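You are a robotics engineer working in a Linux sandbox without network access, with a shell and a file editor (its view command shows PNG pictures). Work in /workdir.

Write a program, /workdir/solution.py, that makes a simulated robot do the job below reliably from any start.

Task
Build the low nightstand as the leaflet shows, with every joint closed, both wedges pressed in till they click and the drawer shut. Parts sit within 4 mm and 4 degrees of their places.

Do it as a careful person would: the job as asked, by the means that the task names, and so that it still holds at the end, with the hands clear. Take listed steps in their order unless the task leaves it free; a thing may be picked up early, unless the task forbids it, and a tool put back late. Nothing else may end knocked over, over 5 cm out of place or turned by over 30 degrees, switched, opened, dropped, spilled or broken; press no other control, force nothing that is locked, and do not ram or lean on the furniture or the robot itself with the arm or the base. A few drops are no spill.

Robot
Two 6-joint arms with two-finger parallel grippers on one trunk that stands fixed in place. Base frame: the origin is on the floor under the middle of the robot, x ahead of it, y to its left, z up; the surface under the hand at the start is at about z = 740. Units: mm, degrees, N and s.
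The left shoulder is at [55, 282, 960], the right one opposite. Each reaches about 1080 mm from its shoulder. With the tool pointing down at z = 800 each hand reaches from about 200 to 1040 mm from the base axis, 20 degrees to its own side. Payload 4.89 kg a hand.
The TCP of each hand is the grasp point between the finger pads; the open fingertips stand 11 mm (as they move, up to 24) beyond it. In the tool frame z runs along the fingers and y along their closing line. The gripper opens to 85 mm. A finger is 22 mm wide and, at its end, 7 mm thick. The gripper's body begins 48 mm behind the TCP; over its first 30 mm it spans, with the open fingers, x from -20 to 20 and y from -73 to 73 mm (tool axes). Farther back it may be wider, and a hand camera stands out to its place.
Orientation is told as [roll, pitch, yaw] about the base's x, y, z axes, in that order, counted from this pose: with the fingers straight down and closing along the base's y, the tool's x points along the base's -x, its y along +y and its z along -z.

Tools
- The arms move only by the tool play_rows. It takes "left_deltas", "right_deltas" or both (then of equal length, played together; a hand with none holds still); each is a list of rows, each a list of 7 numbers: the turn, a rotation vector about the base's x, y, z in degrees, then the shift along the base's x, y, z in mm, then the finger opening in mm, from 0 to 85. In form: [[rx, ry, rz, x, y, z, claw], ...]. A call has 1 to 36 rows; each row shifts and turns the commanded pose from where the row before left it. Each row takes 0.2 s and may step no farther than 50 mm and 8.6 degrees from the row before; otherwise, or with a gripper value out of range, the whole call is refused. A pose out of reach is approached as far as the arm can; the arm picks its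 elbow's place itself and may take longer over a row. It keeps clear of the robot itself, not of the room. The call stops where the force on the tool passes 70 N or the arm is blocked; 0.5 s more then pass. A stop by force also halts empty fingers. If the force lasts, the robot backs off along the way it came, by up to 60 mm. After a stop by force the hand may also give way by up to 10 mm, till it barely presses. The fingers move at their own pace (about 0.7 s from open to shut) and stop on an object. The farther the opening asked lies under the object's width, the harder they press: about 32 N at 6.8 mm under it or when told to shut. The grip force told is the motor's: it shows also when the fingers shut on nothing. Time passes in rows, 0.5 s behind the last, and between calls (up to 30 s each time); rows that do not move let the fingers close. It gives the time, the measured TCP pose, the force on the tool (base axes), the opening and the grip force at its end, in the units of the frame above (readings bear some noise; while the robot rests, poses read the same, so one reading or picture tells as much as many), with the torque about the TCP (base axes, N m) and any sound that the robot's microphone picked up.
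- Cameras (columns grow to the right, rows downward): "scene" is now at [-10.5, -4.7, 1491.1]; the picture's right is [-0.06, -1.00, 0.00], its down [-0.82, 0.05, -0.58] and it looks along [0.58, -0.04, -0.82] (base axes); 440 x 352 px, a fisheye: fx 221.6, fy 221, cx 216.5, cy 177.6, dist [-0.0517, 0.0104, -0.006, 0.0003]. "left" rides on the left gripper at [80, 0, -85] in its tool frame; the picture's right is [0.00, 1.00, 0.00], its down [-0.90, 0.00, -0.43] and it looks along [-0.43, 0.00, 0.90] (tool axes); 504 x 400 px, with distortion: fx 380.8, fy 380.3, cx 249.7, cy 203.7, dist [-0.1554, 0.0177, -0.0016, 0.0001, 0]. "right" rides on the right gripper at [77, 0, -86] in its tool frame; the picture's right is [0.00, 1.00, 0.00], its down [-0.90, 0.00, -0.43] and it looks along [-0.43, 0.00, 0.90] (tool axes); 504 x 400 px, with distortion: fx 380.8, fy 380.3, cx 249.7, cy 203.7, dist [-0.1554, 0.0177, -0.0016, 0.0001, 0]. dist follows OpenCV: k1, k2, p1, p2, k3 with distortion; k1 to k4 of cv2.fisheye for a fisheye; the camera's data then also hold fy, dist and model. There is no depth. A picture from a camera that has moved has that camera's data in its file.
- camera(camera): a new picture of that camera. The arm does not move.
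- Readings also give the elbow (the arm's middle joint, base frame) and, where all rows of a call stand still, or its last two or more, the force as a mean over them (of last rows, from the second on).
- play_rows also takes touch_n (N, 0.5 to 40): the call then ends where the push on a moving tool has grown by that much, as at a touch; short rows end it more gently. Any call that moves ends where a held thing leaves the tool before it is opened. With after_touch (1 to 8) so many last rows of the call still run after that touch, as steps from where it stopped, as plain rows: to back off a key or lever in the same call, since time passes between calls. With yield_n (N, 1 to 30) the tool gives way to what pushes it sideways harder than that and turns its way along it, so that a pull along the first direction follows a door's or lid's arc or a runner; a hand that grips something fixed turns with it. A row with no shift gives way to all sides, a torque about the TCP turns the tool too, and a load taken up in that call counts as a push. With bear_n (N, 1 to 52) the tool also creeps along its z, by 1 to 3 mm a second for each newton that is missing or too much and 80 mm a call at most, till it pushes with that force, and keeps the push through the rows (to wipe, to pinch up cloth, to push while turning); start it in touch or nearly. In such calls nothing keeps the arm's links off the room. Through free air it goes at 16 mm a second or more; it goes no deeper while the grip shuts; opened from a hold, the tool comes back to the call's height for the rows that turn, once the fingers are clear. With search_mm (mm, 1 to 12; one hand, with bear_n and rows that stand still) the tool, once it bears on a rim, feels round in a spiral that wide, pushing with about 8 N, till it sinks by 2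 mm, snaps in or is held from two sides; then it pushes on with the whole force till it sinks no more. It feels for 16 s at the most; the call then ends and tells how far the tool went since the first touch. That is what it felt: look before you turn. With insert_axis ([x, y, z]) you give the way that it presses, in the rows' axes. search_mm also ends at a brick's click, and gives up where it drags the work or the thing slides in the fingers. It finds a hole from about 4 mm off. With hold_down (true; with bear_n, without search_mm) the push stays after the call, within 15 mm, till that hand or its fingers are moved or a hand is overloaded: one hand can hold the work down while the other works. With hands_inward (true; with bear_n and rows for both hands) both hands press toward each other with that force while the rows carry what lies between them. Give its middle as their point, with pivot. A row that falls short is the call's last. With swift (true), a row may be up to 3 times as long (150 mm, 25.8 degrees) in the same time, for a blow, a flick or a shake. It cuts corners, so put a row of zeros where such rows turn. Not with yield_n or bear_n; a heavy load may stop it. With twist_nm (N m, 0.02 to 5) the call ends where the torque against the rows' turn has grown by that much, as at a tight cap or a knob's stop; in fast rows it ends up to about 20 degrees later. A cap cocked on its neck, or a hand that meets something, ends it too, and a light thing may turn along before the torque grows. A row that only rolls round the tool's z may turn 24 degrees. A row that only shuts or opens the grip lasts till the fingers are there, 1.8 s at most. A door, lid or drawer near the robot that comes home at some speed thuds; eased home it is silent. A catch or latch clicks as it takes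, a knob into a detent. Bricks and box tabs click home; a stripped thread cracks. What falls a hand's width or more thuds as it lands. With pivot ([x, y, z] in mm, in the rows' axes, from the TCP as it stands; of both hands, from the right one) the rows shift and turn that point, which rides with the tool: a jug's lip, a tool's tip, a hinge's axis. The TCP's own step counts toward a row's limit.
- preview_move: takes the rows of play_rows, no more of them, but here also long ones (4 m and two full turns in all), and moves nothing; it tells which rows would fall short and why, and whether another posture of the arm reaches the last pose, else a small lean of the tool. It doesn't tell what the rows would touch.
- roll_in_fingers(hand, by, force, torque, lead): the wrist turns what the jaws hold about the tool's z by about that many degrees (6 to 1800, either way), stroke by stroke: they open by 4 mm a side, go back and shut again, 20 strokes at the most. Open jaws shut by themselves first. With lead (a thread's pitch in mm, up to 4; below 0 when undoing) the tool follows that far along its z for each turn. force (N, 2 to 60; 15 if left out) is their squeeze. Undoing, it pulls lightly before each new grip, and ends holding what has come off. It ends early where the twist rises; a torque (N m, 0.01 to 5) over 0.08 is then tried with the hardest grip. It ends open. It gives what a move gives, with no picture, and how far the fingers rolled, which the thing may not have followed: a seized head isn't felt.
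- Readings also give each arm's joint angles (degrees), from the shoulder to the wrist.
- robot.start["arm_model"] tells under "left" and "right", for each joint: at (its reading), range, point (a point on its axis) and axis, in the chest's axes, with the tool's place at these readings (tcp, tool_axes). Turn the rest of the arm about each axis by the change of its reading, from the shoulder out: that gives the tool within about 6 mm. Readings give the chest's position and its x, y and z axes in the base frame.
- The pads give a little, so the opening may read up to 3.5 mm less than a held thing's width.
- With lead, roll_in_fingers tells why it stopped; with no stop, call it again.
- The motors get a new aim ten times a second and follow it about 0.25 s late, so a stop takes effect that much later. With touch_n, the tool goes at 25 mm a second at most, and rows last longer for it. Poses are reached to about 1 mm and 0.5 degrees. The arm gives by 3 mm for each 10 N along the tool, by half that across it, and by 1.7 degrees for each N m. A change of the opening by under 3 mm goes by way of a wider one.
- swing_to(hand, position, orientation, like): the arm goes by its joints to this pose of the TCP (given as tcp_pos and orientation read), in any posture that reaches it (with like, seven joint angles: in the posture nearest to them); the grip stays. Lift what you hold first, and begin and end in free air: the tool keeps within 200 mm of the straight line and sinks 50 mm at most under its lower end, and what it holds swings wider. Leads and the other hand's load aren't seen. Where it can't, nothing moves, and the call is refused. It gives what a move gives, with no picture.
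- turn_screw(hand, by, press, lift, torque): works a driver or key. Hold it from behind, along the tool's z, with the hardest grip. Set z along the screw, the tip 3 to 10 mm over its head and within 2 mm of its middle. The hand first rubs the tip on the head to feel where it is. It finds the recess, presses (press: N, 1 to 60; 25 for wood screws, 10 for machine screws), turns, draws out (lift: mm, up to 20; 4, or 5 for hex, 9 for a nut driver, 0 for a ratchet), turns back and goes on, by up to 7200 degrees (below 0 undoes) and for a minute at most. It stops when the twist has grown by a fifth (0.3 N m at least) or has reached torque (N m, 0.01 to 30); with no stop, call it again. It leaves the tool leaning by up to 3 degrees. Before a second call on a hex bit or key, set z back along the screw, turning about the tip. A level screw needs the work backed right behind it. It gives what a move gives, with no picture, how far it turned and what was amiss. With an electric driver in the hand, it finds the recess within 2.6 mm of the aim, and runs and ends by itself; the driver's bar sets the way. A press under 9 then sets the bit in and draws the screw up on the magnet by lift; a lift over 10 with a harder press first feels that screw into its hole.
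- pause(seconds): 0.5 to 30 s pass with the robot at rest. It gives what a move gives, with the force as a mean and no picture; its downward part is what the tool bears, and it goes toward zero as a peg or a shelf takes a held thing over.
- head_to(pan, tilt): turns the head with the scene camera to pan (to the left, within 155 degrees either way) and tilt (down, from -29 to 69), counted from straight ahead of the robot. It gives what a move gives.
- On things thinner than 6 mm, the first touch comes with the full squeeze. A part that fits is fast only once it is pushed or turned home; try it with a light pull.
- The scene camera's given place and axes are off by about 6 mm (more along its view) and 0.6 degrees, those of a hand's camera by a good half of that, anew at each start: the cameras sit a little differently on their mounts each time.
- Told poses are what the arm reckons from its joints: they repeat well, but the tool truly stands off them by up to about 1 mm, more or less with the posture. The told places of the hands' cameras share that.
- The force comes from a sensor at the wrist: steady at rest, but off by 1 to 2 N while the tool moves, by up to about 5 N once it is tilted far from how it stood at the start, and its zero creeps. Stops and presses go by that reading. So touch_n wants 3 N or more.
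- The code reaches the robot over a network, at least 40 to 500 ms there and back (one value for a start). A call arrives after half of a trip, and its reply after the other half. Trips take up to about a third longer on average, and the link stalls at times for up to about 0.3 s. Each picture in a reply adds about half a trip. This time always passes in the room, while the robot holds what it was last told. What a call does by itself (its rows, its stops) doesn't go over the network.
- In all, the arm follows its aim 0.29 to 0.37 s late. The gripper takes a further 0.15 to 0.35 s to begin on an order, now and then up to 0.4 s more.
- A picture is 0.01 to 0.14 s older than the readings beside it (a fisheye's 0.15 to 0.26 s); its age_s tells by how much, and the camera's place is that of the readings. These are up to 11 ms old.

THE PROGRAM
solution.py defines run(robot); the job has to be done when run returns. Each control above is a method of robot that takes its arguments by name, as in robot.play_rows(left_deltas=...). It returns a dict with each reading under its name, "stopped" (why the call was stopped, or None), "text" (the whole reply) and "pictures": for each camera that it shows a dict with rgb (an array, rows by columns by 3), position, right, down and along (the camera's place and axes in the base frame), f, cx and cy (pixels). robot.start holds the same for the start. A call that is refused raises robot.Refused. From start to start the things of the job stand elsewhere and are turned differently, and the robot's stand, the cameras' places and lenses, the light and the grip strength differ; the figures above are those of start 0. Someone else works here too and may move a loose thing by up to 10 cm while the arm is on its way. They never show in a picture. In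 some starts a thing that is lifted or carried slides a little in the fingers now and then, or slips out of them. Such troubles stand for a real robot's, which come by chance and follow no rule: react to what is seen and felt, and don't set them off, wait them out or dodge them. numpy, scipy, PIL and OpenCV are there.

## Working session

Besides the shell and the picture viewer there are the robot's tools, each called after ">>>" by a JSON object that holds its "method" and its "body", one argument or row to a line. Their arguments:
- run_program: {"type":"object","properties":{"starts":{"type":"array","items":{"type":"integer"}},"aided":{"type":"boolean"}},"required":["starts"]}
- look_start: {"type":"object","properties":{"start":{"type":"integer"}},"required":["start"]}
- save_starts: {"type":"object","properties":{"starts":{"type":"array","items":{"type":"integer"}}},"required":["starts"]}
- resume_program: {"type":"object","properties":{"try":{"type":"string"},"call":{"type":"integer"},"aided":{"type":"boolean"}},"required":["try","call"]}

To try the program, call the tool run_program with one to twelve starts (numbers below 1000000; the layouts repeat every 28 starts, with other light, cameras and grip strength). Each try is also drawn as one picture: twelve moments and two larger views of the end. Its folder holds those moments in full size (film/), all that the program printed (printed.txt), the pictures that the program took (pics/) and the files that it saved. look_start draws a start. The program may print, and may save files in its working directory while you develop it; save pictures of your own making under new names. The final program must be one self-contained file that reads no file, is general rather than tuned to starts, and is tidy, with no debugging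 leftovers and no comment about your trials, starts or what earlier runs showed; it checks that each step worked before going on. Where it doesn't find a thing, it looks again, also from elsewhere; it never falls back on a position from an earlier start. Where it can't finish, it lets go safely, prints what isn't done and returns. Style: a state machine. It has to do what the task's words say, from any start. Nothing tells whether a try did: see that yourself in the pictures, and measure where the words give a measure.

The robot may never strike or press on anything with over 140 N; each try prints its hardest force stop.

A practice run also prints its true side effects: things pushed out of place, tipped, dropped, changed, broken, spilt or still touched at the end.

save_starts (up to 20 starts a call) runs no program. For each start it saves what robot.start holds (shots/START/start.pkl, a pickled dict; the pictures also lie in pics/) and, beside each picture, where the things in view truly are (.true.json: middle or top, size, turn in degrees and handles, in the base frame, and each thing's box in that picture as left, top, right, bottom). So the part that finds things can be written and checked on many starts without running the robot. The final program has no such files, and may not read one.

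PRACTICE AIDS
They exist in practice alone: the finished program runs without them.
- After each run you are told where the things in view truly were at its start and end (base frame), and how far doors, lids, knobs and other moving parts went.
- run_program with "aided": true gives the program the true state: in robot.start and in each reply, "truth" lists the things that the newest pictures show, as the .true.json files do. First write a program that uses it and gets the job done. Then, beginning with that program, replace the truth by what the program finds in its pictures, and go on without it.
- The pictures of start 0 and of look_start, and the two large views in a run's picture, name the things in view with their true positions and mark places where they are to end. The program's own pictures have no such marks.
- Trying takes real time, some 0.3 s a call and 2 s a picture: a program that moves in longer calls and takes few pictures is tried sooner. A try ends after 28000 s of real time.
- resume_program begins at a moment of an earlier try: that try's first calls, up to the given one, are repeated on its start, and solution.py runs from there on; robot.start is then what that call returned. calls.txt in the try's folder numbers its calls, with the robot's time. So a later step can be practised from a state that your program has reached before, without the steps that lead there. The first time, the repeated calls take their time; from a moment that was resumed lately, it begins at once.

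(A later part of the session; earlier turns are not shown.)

```bash
cd /workdir && ls runs/033_start2 && wc -l runs/033_start2/log.txt && head -150 runs/033_start2/log.txt | cut -c1-260
```

```text
calls.txt
film
film.png
log.txt
ov
pics
printed.txt
solution.py
state_0209_JOIN.pkl
state_0247_CHOOSE.pkl
state_0247_FIND.pkl
state_0247_JOIN.pkl
123 runs/033_start2/log.txt
## 209 JOIN lowest back board t=0
210 t=567.4  Rx35 d=[-39.8, -246.8, 287.6] c=0 -> [755.5, -424.0, 1173.7] [0.2, -14.5, -174.6] F[-0.6, 0.4, 0.1] M[-0.05, -0.04, 0.02] w=8.0 g=19.6 
211 t=567.4 camera{'camera': 'right'} 
   FIT back board 1 n=82 share=0.96 moved [-0.1  0.1 -0.2  0.  -0.2  0. ] mine-true [-0.3, -1.6, 0.3] tilt 1
212 t=572.3  Lx17 d=[158.9, -617.3, 147.7] c=34 -> [657.6, -238.1, 1277.5] [0.2, -32.5, -48.0] F[1.3, 0.3, 1.0] M[0.0, 0.25, -0.15] w=34.6 g=0.0 
213 t=572.3 camera{'camera': 'left'} 
214 t=574.5  Lx6 d=[127.4, -6.7, -119.7] c=34 -> [785.4, -244.4, 1158.0] [0.3, -52.5, -77.9] F[1.7, -0.8, 0.8] M[0.13, 0.23, -0.22] w=34.6 g=0.0 
215 t=574.5 camera{'camera': 'left'} 
   doubt 4.63 -> 1.08 with 2 views, 0.4s
   FIT back board 3 n=303 share=0.85 moved [ 0.5  0.1  1.3 -0.3  1.   0.2] mine-true [0.7, -1.8, -0.6] tilt 1
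   ALL back board 3 n=298 share=0.84 moved [-0.8  0.3 -0.4 -0.3  0.   0.1] mine-true [0.1, -2.3, 0.0] tilt 1
   ALL post 3 n=476 share=0.89 moved [-0.4 -0.4 -0.2  0.1 -0.1 -0.3] mine-true [-0.2, -1.6, 1.3] tilt 0
   ALL post 3 n=458 share=0.85 moved [-0.8  0.8 -0.1 -0.1  0.   0.6] mine-true [0.5, -0.8, 1.2] tilt 0
   view errors [[0.1, -0.0, -0.0], [0.2, 0.3, -1.3], [-0.5, 0.6, 0.9]]
216 t=579.8  Lx18 d=[-286.7, 623.4, -27.8] c=34 -> [498.7, 379.6, 1130.1] [-0.2, -0.3, 0.2] F[0.3, 0.4, -0.6] M[-0.06, 0.04, 0.0] w=34.6 g=0.0 
217 t=581.9 {'touch_n': 8} Rx10 d=[-5.9, 54.0, -19.9] c=0 -> [752.3, -398.6, 1167.6] [17.8, -11.4, -178.2] F[0.2, -0.2, -0.9] M[0.04, 0.11, 0.02] w=8.0 g=19.5 ['right hand out of reach, approached as far as the arm can: row 5 (row 5: joint 6 at its end (1 is a
218 t=583.0 {'touch_n': 8} Rx28 d=[-1.5, 28.7, -48.6] c=0 -> [751.4, -398.7, 1165.9] [18.9, -11.5, -178.0] F[0.5, 0.2, -0.7] M[0.01, 0.13, 0.03] w=8.0 g=19.3 ['right hand out of reach, approached as far as the arm can: row 2 (row 2: joint 6 at its end (1 is at
219 t=585.0 {'touch_n': 4} Rx36 d=[-0.4, 20.7, -41.7] c=0 -> [751.7, -398.0, 1159.3] [20.3, -11.5, -177.3] F[0.6, 0.6, -1.2] M[-0.07, 0.15, 0.03] w=8.0 g=19.5 ['right hand out of reach, approached as far as the arm can: row 6 (row 6: joint 6 at its end (1 is a
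220 t=586.8 {'touch_n': 4} Rx14 d=[-0.2, 8.1, -16.2] c=0 -> [751.3, -397.5, 1153.6] [22.0, -11.8, -177.1] F[0.5, 0.5, -0.9] M[-0.03, 0.15, 0.04] w=8.0 g=19.4 ['right hand out of reach, approached as far as the arm can: row 6 (row 6: joint 6 at its end (1 is at
221 t=587.8  Rx1 d=[0.0, 0.0, 0.0] c=0 -> [751.2, -397.5, 1153.6] [22.0, -11.8, -177.1] F[0.5, 0.5, -0.8] M[-0.03, 0.14, 0.03] w=8.0 g=20.2 
222 t=590.6  Rx11 d=[4.3, -26.5, 20.1] c=0 -> [755.7, -423.3, 1173.6] [0.1, -14.3, -174.7] F[-0.1, 0.4, -1.2] M[-0.06, 0.07, 0.02] w=8.0 g=19.9 
223 t=590.6 camera{'camera': 'right'} 
   FIT back board 1 n=82 share=0.97 moved [-0.  -0.1 -0.1  0.  -0.4  0. ] mine-true [-0.7, -1.9, 0.2] tilt 1
224 t=596.5  Lx18 d=[286.4, -625.0, 28.5] c=34 -> [785.5, -245.8, 1158.6] [0.2, -52.4, -77.6] F[2.1, -0.7, 1.2] M[0.15, 0.27, -0.28] w=34.6 g=0.0 
225 t=596.5 camera{'camera': 'left'} 
226 t=598.5  Lx5 d=[-82.0, -42.0, 0.0] c=34 -> [704.3, -286.8, 1159.4] [-0.1, -52.6, -47.6] F[2.0, 0.5, 1.2] M[0.03, 0.32, -0.3] w=34.6 g=0.0 
227 t=598.5 camera{'camera': 'left'} 
   doubt 4.64 -> 1.10 with 2 views, 0.3s
   FIT back board 3 n=321 share=0.84 moved [ 0.4 -0.2  0.1  0.1  0.2 -0. ] mine-true [0.2, -1.7, 0.5] tilt 1
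   ALL back board 3 n=319 share=0.83 moved [-0.5 -0.  -0.3  0.1  0.  -0. ] mine-true [-0.2, -1.7, 0.9] tilt 1
   ALL post 3 n=459 share=0.90 moved [-0.3 -0.1 -0.   0.   0.1 -0.3] mine-true [-0.3, -1.4, 1.3] tilt 0
   ALL post 3 n=480 share=0.84 moved [ 0.   0.4 -0.2 -0.1  0.1  0.2] mine-true [0.8, -0.8, 0.9] tilt 0
   view errors [[0.0, -0.0, -0.0], [-0.3, 0.7, 0.3], [-0.5, 0.2, -0.5]]
228 t=604.8  Lx18 d=[-204.7, 666.5, -29.3] c=34 -> [499.2, 379.0, 1129.1] [-0.3, 0.1, -0.3] F[0.3, 0.3, 0.1] M[-0.05, 0.02, 0.0] w=34.6 g=0.0 
229 t=606.9 {'touch_n': 8} Rx10 d=[-5.2, 53.1, -20.6] c=0 -> [752.4, -398.6, 1166.6] [18.2, -11.4, -178.2] F[0.0, 0.2, -1.0] M[-0.01, 0.08, 0.04] w=8.0 g=20.0 ['right hand out of reach, approached as far as the arm can: row 5 (row 5: joint 6 at its end (1 is a
230 t=608.0 {'touch_n': 8} Rx28 d=[-1.2, 28.2, -47.8] c=0 -> [752.4, -398.9, 1164.6] [19.2, -11.5, -178.0] F[0.2, 0.3, -1.1] M[-0.02, 0.11, 0.03] w=8.0 g=19.4 ['right hand out of reach, approached as far as the arm can: row 2 (row 2: joint 6 at its end (1 is a
231 t=609.9 {'touch_n': 4} Rx36 d=[-0.9, 21.0, -41.8] c=0 -> [751.8, -397.8, 1158.6] [20.6, -11.5, -177.3] F[0.5, 0.0, -1.3] M[-0.02, 0.16, 0.02] w=8.0 g=19.8 ['right hand out of reach, approached as far as the arm can: row 6 (row 6: joint 6 at its end (1 is a
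232 t=611.8 {'touch_n': 4} Rx13 d=[-0.3, 7.6, -15.1] c=0 -> [752.5, -397.9, 1152.5] [22.4, -11.4, -177.0] F[0.2, 0.1, -1.0] M[0.01, 0.1, 0.03] w=8.0 g=19.8 ['right hand out of reach, approached as far as the arm can: row 6 (row 6: joint 6 at its end (1 is at t
233 t=612.7  Rx1 d=[0.0, 0.0, 0.0] c=0 -> [752.5, -397.9, 1152.6] [22.4, -11.4, -177.0] F[0.1, -0.1, -1.1] M[0.02, 0.1, 0.04] w=8.0 g=20.1 
234 t=615.8  Rx12 d=[3.0, -26.1, 21.1] c=0 -> [754.8, -423.5, 1174.1] [0.2, -14.6, -174.5] F[-0.4, 0.7, -1.2] M[-0.08, 0.03, 0.04] w=8.0 g=19.7 
235 t=615.8 camera{'camera': 'right'} 
   FIT back board 1 n=82 share=0.96 moved [-0.1  0.1 -0.3 -0.  -1.  -0. ] mine-true [-0.9, -1.8, 0.1] tilt 0
236 t=620.8  Lx17 d=[157.4, -617.1, 149.6] c=34 -> [656.6, -238.6, 1278.9] [0.2, -32.3, -47.5] F[1.0, 1.0, 0.9] M[-0.09, 0.21, -0.18] w=34.6 g=0.0 
237 t=620.8 camera{'camera': 'left'} 
238 t=623.1  Lx6 d=[126.8, -6.5, -120.3] c=34 -> [783.2, -244.9, 1159.1] [-0.3, -52.5, -77.6] F[1.2, -0.9, 0.6] M[0.13, 0.16, -0.17] w=34.6 g=0.0 
239 t=623.1 camera{'camera': 'left'} 
   doubt 4.65 -> 1.10 with 2 views, 0.4s
   FIT back board 3 n=302 share=0.84 moved [ 1.1  0.1  0.8 -0.2  0.9  0.1] mine-true [0.6, -1.7, 0.2] tilt 0
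   ALL back board 3 n=297 share=0.83 moved [-0.7  0.1 -0.3 -0.1  0.   0. ] mine-true [0.0, -2.0, 0.7] tilt 0
   ALL post 3 n=472 share=0.90 moved [ 0.1  0.2 -0.2  0.  -0.1  0.1] mine-true [-0.1, -1.4, 1.1] tilt 0
   ALL post 3 n=453 share=0.86 moved [-0.1  0.  -0.   0.1 -0.   0.3] mine-true [0.9, -0.7, 0.9] tilt 0
   view errors [[-0.1, -0.1, -0.0], [0.0, 0.4, -1.6], [-0.5, 0.4, 0.6]]
240 t=628.5  Lx18 d=[-284.4, 623.8, -28.9] c=34 -> [498.8, 379.2, 1129.7] [-0.1, -0.4, -0.3] F[0.0, 0.6, 0.0] M[-0.07, -0.02, 0.0] w=34.6 g=0.0 
241 t=630.5 {'touch_n': 8} Rx10 d=[-4.8, 53.5, -21.1] c=0 -> [752.1, -399.4, 1167.1] [17.9, -11.6, -178.3] F[0.4, -0.3, -1.6] M[0.01, 0.15, 0.02] w=8.0 g=19.9 ['right hand out of reach, approached as far as the arm can: row 5 (row 5: joint 6 at its end (1 is a
242 t=631.6 {'touch_n': 8} Rx28 d=[-1.2, 29.6, -48.5] c=0 -> [751.3, -398.2, 1165.4] [18.9, -11.4, -177.9] F[0.6, 0.0, -1.1] M[0.01, 0.16, 0.02] w=8.0 g=20.1 ['right hand out of reach, approached as far as the arm can: row 2 (row 2: joint 6 at its end (1 is at
243 t=633.5 {'touch_n': 4} Rx36 d=[-0.3, 20.4, -41.6] c=0 -> [751.8, -397.7, 1159.8] [20.5, -11.3, -177.6] F[0.3, 0.2, -0.8] M[0.01, 0.11, 0.03] w=8.0 g=19.3 ['right hand out of reach, approached as far as the arm can: row 6 (row 6: joint 6 at its end (1 is at
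244 t=635.4 {'touch_n': 4} Rx14 d=[-0.1, 7.9, -16.2] c=0 -> [751.8, -397.4, 1153.5] [22.2, -11.6, -177.0] F[0.3, 0.4, -1.0] M[-0.04, 0.12, 0.04] w=8.0 g=19.7 ['right hand out of reach, approached as far as the arm can: row 6 (row 6: joint 6 at its end (1 is at
245 t=636.3  Rx1 d=[0.0, 0.0, 0.0] c=0 -> [751.7, -397.5, 1153.5] [22.2, -11.6, -177.0] F[0.2, 0.2, -1.1] M[-0.03, 0.11, 0.04] w=8.0 g=19.9 
246 t=639.3  Rx11 d=[3.8, -26.5, 20.2] c=0 -> [754.8, -423.4, 1173.4] [0.2, -14.3, -174.9] F[-0.3, 0.5, -1.4] M[-0.06, 0.05, 0.02] w=8.0 g=20.3 
!! TROUBLE 246 JOIN the lowest back board does not go in
247 t=641.8 {'touch_n': 25} Rx6 d=[-45.0, 0.0, 0.0] c=0 -> [710.2, -423.6, 1173.1] [0.3, -14.2, -174.9] F[0.2, 0.3, -0.7] M[-0.04, 0.1, 0.01] w=8.0 g=19.8 
## 247 FIND lowest back board t=642
   STEP JOIN hand 1 w 8.0 cover 0.71 [ -0. -68.  87.] [-0.01 -0.26 -0.97] station None None 0.5s
## 247 JOIN lowest back board t=642
248 t=644.5  Rx7 d=[46.1, 0.2, 0.0] c=0 -> [755.2, -422.9, 1173.1] [-0.8, -15.3, -174.1] F[-0.4, 0.7, -0.8] M[-0.11, 0.0, 0.03] w=8.0 g=20.4 
249 t=644.5 camera{'camera': 'right'} 
   FIT back board 1 n=82 share=0.97 moved [ 0.  -0.1  0.   0.  -0.3  0. ] mine-true [-0.4, -1.4, 0.3] tilt 1
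250 t=649.4  Lx17 d=[157.8, -615.3, 147.3] c=34 -> [656.4, -236.8, 1277.0] [0.1, -32.2, -47.3] F[1.6, 0.1, 0.8] M[0.01, 0.27, -0.17] w=34.6 g=0.1 
251 t=649.4 camera{'camera': 'left'} 
252 t=651.6  Lx6 d=[127.5, -7.0, -120.5] c=34 -> [784.0, -243.1, 1157.0] [0.3, -52.6, -78.3] F[2.0, -1.4, 1.1] M[0.22, 0.25, -0.25] w=34.6 g=0.3 
253 t=651.6 camera{'camera': 'left'} 
   doubt 4.63 -> 1.10 with 2 views, 0.4s
   FIT back board 3 n=299 share=0.85 moved [ 0.7 -0.5  0.4 -0.1  0.3  0.2] mine-true [0.2, -1.6, 0.1] tilt 1
   ALL back board 3 n=299 share=0.83 moved [-0.7  0.  -0.1 -0.1  0.  -0.2] mine-true [-0.5, -1.5, 0.4] tilt 1
   ALL post 3 n=491 share=0.90 moved [-0.3 -0.1 -0.  -0.   0.1 -0.1] mine-true [-0.3, -1.2, 1.1] tilt 0
   ALL post 3 n=456 share=0.86 moved [ 0.1 -0.1 -0.1  0.  -0.   0.1] mine-true [0.8, -0.8, 0.8] tilt 0
   view errors [[0.1, -0.2, -0.1], [0.2, 0.0, -1.0], [-0.5, 0.7, 0.6]]
254 t=657.1  Lx18 d=[-285.1, 622.6, -26.6] c=34 -> [499.1, 379.5, 1130.5] [-0.2, -0.2, 0.2] F[1.2, 0.7, 0.0] M[-0.09, 0.16, -0.01] w=34.6 g=0.0 
255 t=659.2 {'touch_n': 8} Rx10 d=[-6.0, 52.9, -19.4] c=0 -> [751.5, -397.8, 1166.9] [18.7, -11.6, -178.2] F[0.1, -0.3, -1.2] M[0.05, 0.09, 0.04] w=8.0 g=20.0 ['right hand out of reach, approached as far as the arm can: row 6 (row 6: joint 6 at its end (1 is a
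256 t=660.3 {'touch_n': 8} Rx27 d=[-0.6, 27.7, -47.7] c=0 -> [751.1, -397.9, 1165.4] [19.6, -11.2, -177.8] F[0.3, 0.7, -1.4] M[-0.09, 0.13, 0.05] w=8.0 g=19.8 ['right hand out of reach, approached as far as the arm can: row 2 (row 2: joint 6 at its end (1 is a
257 t=662.2 {'touch_n': 4} Rx36 d=[-0.1, 20.4, -42.0] c=0 -> [751.6, -397.1, 1159.5] [21.1, -11.5, -177.0] F[0.5, 0.0, -1.2] M[0.02, 0.15, 0.02] w=8.0 g=19.6 ['right hand out of reach, approached as far as the arm can: row 6 (row 6: joint 6 at its end (1 is at
258 t=664.1 {'touch_n': 4} Rx13 d=[-0.1, 7.4, -15.2] c=0 -> [751.5, -396.7, 1153.5] [22.8, -11.6, -176.9] F[0.1, 0.2, -1.2] M[-0.02, 0.1, 0.05] w=8.0 g=19.6 ['right hand out of reach, approached as far as the arm can: row 6 (row 6: joint 6 at its end (1 is at 
259 t=665.1  Rx1 d=[0.0, 0.0, 0.0] c=0 -> [751.5, -396.8, 1153.5] [22.8, -11.5, -176.9] F[0.1, 0.5, -1.1] M[-0.05, 0.1, 0.05] w=8.0 g=20.0 
260 t=668.2  Rx12 d=[3.7, -26.1, 19.6] c=0 -> [754.5, -422.2, 1172.8] [-0.7, -15.1, -173.8] F[-0.3, 0.3, -1.2] M[-0.05, 0.03, 0.01] w=8.0 g=19.9 
261 t=668.2 camera{'camera': 'right'} 
   FIT back board 1 n=82 share=0.98 moved [-0.   0.3 -0.2  0.  -0.8 -0. ] mine-true [-1.0, -2.0, 0.2] tilt 1
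262 t=673.4  Lx17 d=[157.2, -615.5, 146.1] c=34 -> [655.6, -236.5, 1275.7] [0.0, -32.3, -47.6] F[0.8, 0.6, 1.1] M[-0.04, 0.17, -0.16] w=34.6 g=0.0 
263 t=673.4 camera{'camera': 'left'} 
264 t=675.7  Lx6 d=[127.2, -6.9, -120.0] c=34 -> [784.1, -242.6, 1156.1] [0.1, -52.5, -77.7] F[1.8, -0.8, 1.2] M[0.18, 0.24, -0.24] w=34.6 g=0.0 
265 t=675.7 camera{'camera': 'left'} 
   doubt 4.65 -> 1.09 with 2 views, 0.4s
   FIT back board 3 n=301 share=0.86 moved [ 0.6  0.3  0.5 -0.1  0.6  0.1] mine-true [-0.1, -1.8, -0.5] tilt 1
   ALL back board 3 n=301 share=0.84 moved [-0.6  0.1  0.   0.   0.  -0. ] mine-true [-0.7, -2.0, -0.3] tilt 1
   ALL post 3 n=492 share=0.89 moved [ 0.2 -0.1 -0.   0.  -0.  -0. ] mine-true [-0.4, -1.4, 1.1] tilt 0
   ALL post 3 n=457 share=0.87 moved [ 0.2 -0.2  0.  -0.   0.   0.1] mine-true [0.6, -1.0, 0.8] tilt 0
   view errors [[-0.2, -0.2, -0.1], [-0.0, 0.1, -0.9], [-0.5, 0.3, 0.8]]
266 t=681.2  Lx18 d=[-284.8, 622.5, -26.4] c=34 -> [498.9, 379.7, 1130.5] [-0.2, -0.2, -0.1] F[0.6, 0.6, 0.3] M[-0.09, 0.08, 0.0] w=34.6 g=0.2 
267 t=683.0 {'touch_n': 8} Rx10 d=[-4.8, 52.8, -19.0] c=0 -> [752.0, -398.6, 1167.2] [17.6, -11.6, -178.6] F[0.4, 0.1, -1.3] M[-0.01, 0.14, 0.01] w=8.0 g=19.4 ['right hand out of reach, approached as far as the arm can: row 5 (row 5: joint 6 at its end (1 is a
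268 t=684.1 {'touch_n': 8} Rx28 d=[-1.2, 29.1, -48.2] c=0 -> [751.8, -397.7, 1165.9] [18.6, -11.4, -178.0] F[0.3, 0.2, -1.4] M[0.0, 0.13, 0.03] w=8.0 g=19.4 ['right hand out of reach, approached as far as the arm can: row 2 (row 2: joint 6 at its end (1 is at 
269 t=686.0 {'touch_n': 4} Rx36 d=[-0.7, 20.3, -41.7] c=0 -> [751.6, -397.4, 1159.7] [20.3, -11.5, -177.4] F[0.1, 0.4, -1.3] M[-0.04, 0.12, 0.05] w=8.0 g=19.9 ['right hand out of reach, approached as far as the arm can: row 6 (row 6: joint 6 at its end (1 is a
270 t=688.0 {'touch_n': 4} Rx14 d=[-0.3, 7.9, -16.2] c=0 -> [752.4, -397.1, 1153.7] [21.7, -11.5, -177.2] F[0.5, 0.0, -1.1] M[0.02, 0.16, 0.01] w=8.0 g=19.9 ['right hand out of reach, approached as far as the arm can: row 6 (row 6: joint 6 at its end (1 is at 
271 t=688.9  Rx1 d=[0.0, 0.0, 0.0] c=0 -> [752.4, -397.1, 1153.6] [21.6, -11.5, -177.2] F[0.4, -0.1, -1.0] M[0.03, 0.15, 0.03] w=8.0 g=20.0 
272 t=692.1  Rx12 d=[2.8, -25.8, 19.5] c=0 -> [754.1, -421.7, 1173.4] [-0.7, -15.3, -173.9] F[0.0, 0.5, -1.0] M[-0.07, 0.08, 0.0] w=8.0 g=19.6 
273 t=692.1 camera{'camera': 'right'} 
   FIT back board 1 n=82 share=0.97 moved [-0.1 -0.1 -0.2 -0.  -0.5 -0. ] mine-true [-1.4, -2.5, -0.5] tilt 1
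274 t=697.0  Lx17 d=[156.0, -615.1, 145.7] c=34 -> [654.2, -235.7, 1276.0] [0.0, -32.2, -47.5] F[1.0, 1.2, 1.7] M[-0.06, 0.25, -0.19] w=34.6 g=0.1 
275 t=697.0 camera{'camera': 'left'} 
276 t=699.2  Lx6 d=[127.2, -6.9, -120.0] c=34 -> [781.5, -243.0, 1155.0] [-0.1, -52.4, -77.8] F[1.6, -0.4, 0.9] M[0.12, 0.22, -0.22] w=34.6 g=0.0 
277 t=699.2 camera{'camera': 'left'} 
   doubt 4.65 -> 1.10 with 2 views, 0.4s
   FIT back board 3 n=299 share=0.86 moved [ 0.3 -0.2  0.  -0.1  0.2  0. ] mine-true [-0.2, -2.3, -0.3] tilt 1
   ALL back board 3 n=300 share=0.84 moved [-0.8  0.  -0.2  0.  -0.   0. ] mine-true [-1.0, -2.4, 0.0] tilt 1
   ALL post 3 n=513 share=0.89 moved [ 0.  -0.1 -0.  -0.   0.   0. ] mine-true [-0.5, -1.4, 1.0] tilt 0
   ALL post 3 n=460 share=0.88 moved [-0.   0.  -0.1  0.  -0.   0. ] mine-true [0.6, -1.0, 0.7] tilt 0
   view errors [[-0.0, -0.2, -0.1], [-0.1, 0.3, -1.2], [-0.7, 0.4, 0.7]]
278 t=704.7  Lx18 d=[-282.5, 622.2, -24.9] c=34 -> [498.8, 379.3, 1130.4] [0.0, -0.4, -0.1] F[0.4, 0.9, -0.1] M[-0.11, 0.05, -0.02] w=34.6 g=0.1 
279 t=707.0 {'touch_n': 8} Rx11 d=[-3.8, 51.7, -19.8] c=0 -> [752.4, -398.0, 1166.5] [19.0, -11.1, -178.2] F[0.0, -0.2, -1.0] M[0.04, 0.07, 0.04] w=8.0 g=19.8 ['right hand out of reach, approached as far as the arm can: row 7 (row 7: joint 6 at its end (1 is a
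280 t=708.1 {'touch_n': 8} Rx27 d=[-1.2, 28.0, -47.7] c=0 -> [752.1, -398.1, 1165.1] [19.9, -10.6, -177.8] F[0.3, -0.1, -1.3] M[0.02, 0.12, 0.02] w=8.0 g=20.0 ['right hand out of reach, approached as far as the arm can: row 2 (row 2: joint 6 at its end (1 is a
281 t=710.1 {'touch_n': 4} Rx36 d=[-0.7, 20.2, -41.3] c=0 -> [751.6, -396.6, 1159.6] [21.1, -10.9, -177.1] F[0.3, -0.1, -0.9] M[0.03, 0.13, 0.03] w=8.0 g=19.2 ['right hand out of reach, approached as far as the arm can: row 6 (row 6: joint 6 at its end (1 is a
282 t=712.0 {'touch_n': 4} Rx14 d=[-0.3, 7.9, -16.0] c=0 -> [751.9, -396.2, 1154.1] [23.1, -11.1, -176.6] F[0.3, 0.2, -0.8] M[-0.01, 0.13, 0.05] w=8.0 g=19.7 ['right hand out of reach, approached as far as the arm can: row 6 (row 6: joint 6 at its end (1 is at
283 t=712.9  Rx1 d=[0.0, 0.0, 0.0] c=0 -> [752.0, -396.2, 1154.0] [23.0, -11.1, -176.7] F[0.6, 0.2, -1.1] M[-0.01, 0.15, 0.03] w=8.0 g=19.9 
284 t=716.0  Rx12 d=[3.2, -26.7, 19.1] c=0 -> [755.5, -422.1, 1173.3] [-1.0, -15.4, -174.0] F[-0.5, 0.3, -0.8] M[-0.04, -0.02, 0.02] w=8.0 g=19.6 
!! TROUBLE 284 JOIN the lowest back board does not go in
```

```bash
cd /workdir && cat src/d_motion.py
```

```text
# ---------------------------------------------------------------------------
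# Moving the hands
# ---------------------------------------------------------------------------
JOINT_SWEEP = np.array([16.0, 15, 10, 6, 5, 3])   # mm that the hand or its load moves for a degree
SAFE_GAP = 22.0


class Trouble(Exception):
    """A step did not work out."""


class NoWay(Trouble):
    """A pose cannot be got to; nothing has moved."""


class Slipped(Trouble):
    """What a hand held has left it."""

    def __init__(self, hand):
        super().__init__(f"the {hand.load.name} slipped out of the {hand.side} hand")
        self.thing, hand.load = hand.load, None
        self.thing.pass_to(None)


class Space:
    """The room that one arm has among given solids, with a given opening and perhaps a part in its hand."""

    def __init__(self, arm, obstacles, opening, load=None):
        self.arm, self.obstacles, self.load = arm, obstacles, load
        self.hand = hand_shape(round(opening))

    def clearance(self, joints, cap=SAFE_GAP):
        tools = self.arm.tools(joints)
        long, short = self.arm.links(joints)
        front = [Solids.of(self.hand, tools), Solids.of(CAMERA_SHAPE, tools)]
        gaps = []
        if self.load:
            front.append(Solids.of(self.load.shape, tools @ self.load.local))
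            gaps.append(front[-1].clearance(short, cap))
        gaps.append(Solids.joined(front).clearance(long, cap))
        gaps.append(Solids.joined([long, short, *front]).clearance(self.obstacles, cap))
        return np.min(gaps, 0)

    def tool_clearance(self, tools, cap=SAFE_GAP):
        """The clearance at tool poses; far below 0 where they are out of reach."""
        joints, slack = self.arm.joints(np.asarray(tools))
        out = np.full(len(joints), -99.0)
        if (slack > 0).any():
            out[slack > 0] = self.clearance(joints[slack > 0], cap)
        return out

    def burdens(self, joints):
        """How far the load's middle is outside the part of the table that would catch it (mm),
        and what share of the pads' hold its weight takes up."""
        if not self.load:
            return np.zeros((len(joints), 2))
        poses = self.arm.tools(joints) @ self.load.local
        middles = (poses @ np.append(self.load.shape.centroid, 1))[:, :2]
        return np.column_stack([np.maximum(TABLE.low[:2] + 80 - middles, middles - TABLE.high[:2] + 80).max(1).clip(0),
                                np.abs(poses[:, 2, :3] @ self.twist).clip(0.45)])

    def twist(self):
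        return grasps_of(self.load.shape).with_held(self.load).twists[-1]

    def _waypoints(self, start, goal, spread, random):
        """Joint angles a straight step away from the ends, and near and above the direct ways between them."""
        shares = random.uniform(-0.15, 1.15, (350, 1)).clip(0, 1)
        scatter = random.normal(0, 0.6, (350, 6)) * spread * random.uniform(0.1, 1, (350, 1))
        rises = random.uniform(0, 2 * spread, 350)
        nodes = start + shares * (goal - start) + scatter / JOINT_SWEEP
        nodes[:, 1] -= rises / 14
        ends = self.arm.tools(np.array([start, goal]))
        rounds = random.choice([-360, 360], 200) * (abs(goal[5] - start[5]) > 180)
        tools = [moved(blend(*ends, share), by[:3] + rise * Z) for (share,), by, rise in zip(shares[:200], scatter, rises)]
        tools = [frame(turn(Z * share * around) @ tool[:3, :3], tool[:3, 3]) for tool, (share,), around in zip(tools, shares, rounds)]
        nodes = random.permutation(np.vstack([nodes, self.arm.joints(np.array(tools))[0]]))
        retreats = [moved(end, length * unit(way + random.normal(0, spread / 600, 3))) for end in ends
                    for way in (Z, -X, -end[:3, 2], Z - end[:3, 2] - X, Y, -Y) for length in (45, 60 + spread)]
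        nodes = np.vstack([self.arm.joints(np.array(retreats))[0], nodes])
        return nodes[((nodes > JOINT_LOW) & (nodes < JOINT_HIGH)).all(1) & (nodes[:, 2] > 15)]

    def route(self, start, goal):
        """Corners of a free way through joint space, or None: the shortest way through a random roadmap.
        As that grows, ways of few long stretches and of many short ones are favoured by turns."""
        ends = np.array([start, goal])
        end_gaps, burdens = self.clearance(ends), self.burdens(ends).max(0) + (25, 0.15)

        def free(joints):
            away = norm((joints[:, None] - ends) * JOINT_SWEEP, axis=2)
            needed = (end_gaps - 1.5 + 0.06 * np.maximum(away - 30, 0)).min(1).clip(None, SAFE_GAP - 2)
            return (self.clearance(joints) >= needed) & (self.burdens(joints) <= burdens).all(1)

        def passable(a, b):
            count = int(norm((b - a) * JOINT_SWEEP) / 16) + 2
            steps = np.linspace(a, b, count)
            return free(steps[2::5]).all() and free(steps).all() if count > 8 else free(steps).all()

        if passable(start, goal):
            return ends
        random, nodes, verdicts = np.random.default_rng(0), ends, {(0, 1): False}
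        for spread, toll, power in ((70, 30, 1.3), (140, 2000, 1), (220, 30, 1.9), (300, 2000, 1), (140, 30, 2.5), (220, 30, 3)):
            fresh = self._waypoints(start, goal, spread, random)
            nodes = np.vstack([nodes, fresh[free(fresh)][:70]])
            lengths = np.triu(norm((nodes[:, None] - nodes) * JOINT_SWEEP, axis=2) + toll, 1) ** power
            for edge, verdict in verdicts.items():
                lengths[edge] *= verdict
            for _ in range(120):
                before = dijkstra(lengths, False, 0, return_predecessors=True)[1]
                if before[1] < 0:
                    break
                way = [1]
                while way[-1]:
                    way.append(before[way[-1]])
                for edge in [tuple(sorted(pair)) for pair in zip(way, way[1:])]:
                    if edge not in verdicts:
                        verdicts[edge] = passable(*nodes[list(edge)])
                        lengths[edge] *= verdicts[edge]
                if all(verdicts[tuple(sorted(pair))] for pair in zip(way, way[1:])):
                    corners = [start]
                    while len(way) > 1:
                        way = way[:next(i for i, at in enumerate(way) if i == len(way) - 2 or passable(corners[-1], nodes[at])) + 1]
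                        corners.append(nodes[way[-1]])
                    return np.array(corners)
        return None


class Hand:
    """One arm with its gripper and camera."""

    def __init__(self, bench, side):
        self.bench, self.side, self.arm, self.load = bench, side, Arm(side), None
        self.bias, self.mount_error, self.sightings = np.zeros(3), np.zeros(6), []
        self.read(bench.robot.start)
        self.opening = min(self.width, 85.0)
        self.lens = View(bench.robot.start["pictures"][side])
        self._agree_with(self.lens)
        self.home = tool_at((500, 380, 1130) if side == "left" else (480, -600, 1130))

    def read(self, reply):
        position, angles, joints, width, force = [np.array(reply[f"{self.side}_{name}"], float) for name in (
            "tcp_pos", "orientation", "joint angles", "width", "wrist_force")]
        self.pose = frame(Rotation.from_euler("xyz", angles, degrees=True).as_matrix() @ TOOL_DOWN,
                          position + self.bias)
        self.joints, self.width, self.force = np.delete(joints, 2), float(width), force

    def _agree_with(self, view):
        """Finds the camera's told place on the hand, and the offset between the told places and the readings."""
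        rotation = self.pose[:3, :3]
        self.sightings.append((np.hstack([np.eye(3), rotation]), view.told[:3, 3] - self.pose[:3, 3] + self.bias,
                               rotation.T @ view.told[:3, :3]))
        slopes, offsets, turns = zip(*self.sightings)
        found = np.linalg.lstsq(np.vstack([*slopes, 0.3 * np.eye(3, 6)]), np.concatenate([*offsets, np.zeros(3)]), None)[0]
        self.bias, self.mount = found[:3], frame(Rotation.from_matrix(turns).mean().as_matrix(), found[3:])
        self.pose = view.told @ inv(self.mount)

    @property
    def other(self):
        return self.bench.left if self.side == "right" else self.bench.right

    def solids(self, joints=None, opening=None):
        """The whole arm as an obstacle, as it stands or at the given joint angles."""
        joints = (self.joints if joints is None else joints)[None]
        tools = self.arm.tools(joints)
        shapes = hand_shape(round(self.width if opening is None else opening)), CAMERA_SHAPE
        body = Solids.joined(self.arm.links(joints) + [Solids.of(shape, tools) for shape in shapes])
        return Solids(body.centres[0], body.axes[0], body.halves[0], body.radii[0])

    def screens(self, tool=None):
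        """The hand, and the arm as it stands, as (shape, pose) things that hide others."""
        screens = [(hand_shape(round(self.width), 2.0), self.pose if tool is None else tool)]
        if tool is None:
            links = Solids.joined(self.arm.links(self.joints[None]))
            screens += [(CAMERA_SHAPE, self.pose)] + [
                (Shape([np.outer(half + radius, (-1, 1))]), frame(axes, centre))
                for centre, axes, half, radius in zip(*[column[0, 2:] for column in links.over(1)])]
        return screens

    def space(self, opening=None, without=()):
        obstacles = Solids.joined([self.bench.solids([self.load, *without]), self.other.solids()])
        return Space(self.arm, obstacles, self.width if opening is None else opening, self.load)

    def play(self, poses, opening=None, **options):
        """Plays a row for each pose; tells why it was stopped, if it was."""
        if opening is not None:
            self.opening = float(np.clip(opening, 0, 85))
        rows = [[*map(float, turn_vector(b[:3, :3] @ a[:3, :3].T)), *map(float, b[:3, 3] - a[:3, 3]), self.opening]
                for a, b in zip([self.pose, *poses], poses)]
        for first in range(0, len(rows), 36):
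            stopped = self.bench.call("play_rows", **{self.side + "_deltas": rows[first:first + 36]}, **options)["stopped"]
            if self.load and self.width < max(self.load.held_width - 3.5, self.load.held_width / 2):
                raise Slipped(self)
            if stopped:
                return stopped
        return None

    def follow(self, corners, step=12.0, opening=None, **options):
        """Straight moves from corner to corner, of so many mm a row."""
        poses = []
        for a, b in zip([self.pose, *corners], corners):
            distance, angle = gap(a, b)
            count = max(1, int(np.ceil(max(distance / step, angle / min(8, step / 3)))))
            poses += [blend(a, b, (i + 1) / count) for i in range(count)]
        return self.play(poses, opening, **options)

    def line(self, target, step=12.0, opening=None, **options):
        return self.follow([target], step, opening, **options)

    def glide(self, target, step=12.0, opening=None, **options):
        """A straight move that is to meet nothing."""
        stopped = self.line(target, step, opening, **options)
        if stopped:
            raise Trouble(f"the {self.side} hand was stopped: {stopped}")

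    def grip(self, opening):
        self.play([self.pose], opening)

    def travel(self, target, opening=None):
        """Goes to a pose by a free way, slowly where things are near."""
        goal, slack = self.arm.joints(target[None])
        if slack[0] < -1.5:
            raise NoWay(f"a pose is out of the {self.side} hand's reach")
        space = self.space(max(self.width, opening or 0))
        corners = space.route(self.arm.joints(self.pose[None])[0][0], goal[0]) if space.clearance(goal)[0] > -2 else None
        if corners is None:
            raise NoWay(f"the {self.side} hand has no free way")
        poses = []
        for a, b in zip(corners, corners[1:]):
            joints = np.linspace(a, b, int(norm((b - a) * JOINT_SWEEP) / 4) + 2)
            tools = self.arm.tools(joints)
            shifts = norm(np.diff(tools[:, :3, 3], axis=0), axis=1)
            turns = norm(turn_vector(tools[1:, :3, :3] @ tools[:-1, :3, :3].swapaxes(1, 2)), axis=1)
            pace = np.interp(space.clearance(joints[1:], 50), [5, 50], [0.3, 1]) * (0.75 if self.load else 1)
            rows = np.append(0, np.cumsum(np.maximum(shifts / 46, turns / 8) / pace))
            count = int(np.ceil(rows[-1])) + 1
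            marks = np.linspace(0, rows[-1], count + 1)[1:]
            if count > 2:
                marks = np.interp(np.arange(1, count + 1), [0, 1, count - 1, count], [0, 0.5, rows[-1] - 0.5, rows[-1]])
            poses += list(self.arm.tools(a + np.interp(marks, rows, np.linspace(0, 1, len(rows)))[:, None] * (b - a)))
        stopped = self.play(poses[:-1] + [target], opening)
        if stopped or gap(self.pose, target)[0] > 8:
            raise Trouble(f"the {self.side} hand did not get where it should: {stopped}")

    def approach(self, target, opening=None):
        """Travels to where a piece of work begins, with the other hand out of the way."""
        self.other.park()
        self.bench.attempt = self, target
        self.travel(target, opening)

    def misgivings(self, tools):
        """Costs for tool poses that are like those from which a piece of work has failed."""
        return sum(3.0 * (norm(tools[:, :3, 3] - failed[:3, 3], axis=1) < 85)
                   * ((tools[:, :3, :3] * failed[:3, :3]).sum((1, 2)) > 2.96)
                   for hand, failed in self.bench.failed if hand is self)

    def park(self):
        if not self.load and gap(self.pose, self.home)[0] > 20:
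            self.travel(self.home)

    def retreat(self):
        """Draws back from whatever the hand may be touching."""
        if not self.load and 2 < self.width and self.opening == 0:
            self.grip(self.width + 12)
        ways = [unit(way) for way in (-self.pose[:3, 2], Z, Z - self.pose[:3, 2], -X)]
        gaps = [self.space().tool_clearance([moved(self.pose, length * way) for length in (0, 10, 25, 45)]) for way in ways]
        best = int(np.argmax([row.sum() for row in gaps]))
        if gaps[best][0] < 15 and gaps[best][-1] > gaps[best][0]:
            self.line(moved(self.pose, 45 * ways[best]), 8, touch_n=25)

    def tool_for(self, pose):
        """The tool pose that brings the load to this pose."""
        return pose @ inv(self.load.local)

    def view_from(self, tool):
        """What the camera would have in view with the tool at this pose."""
        view = self.lens.from_pose(tool @ self.mount @ small_move(self.mount_error))
        view.screens = self.screens(tool) + self.other.screens()
        view.spread = ONLOOKER_SPREAD if self.other.load else VIEW_SPREAD
        return view

    def look(self):
        view = View(self.bench.call("camera", camera=self.side)["pictures"][self.side], self)
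        self._agree_with(view)
        view.screens = self.screens(self.pose) + self.other.screens()
        return view
```

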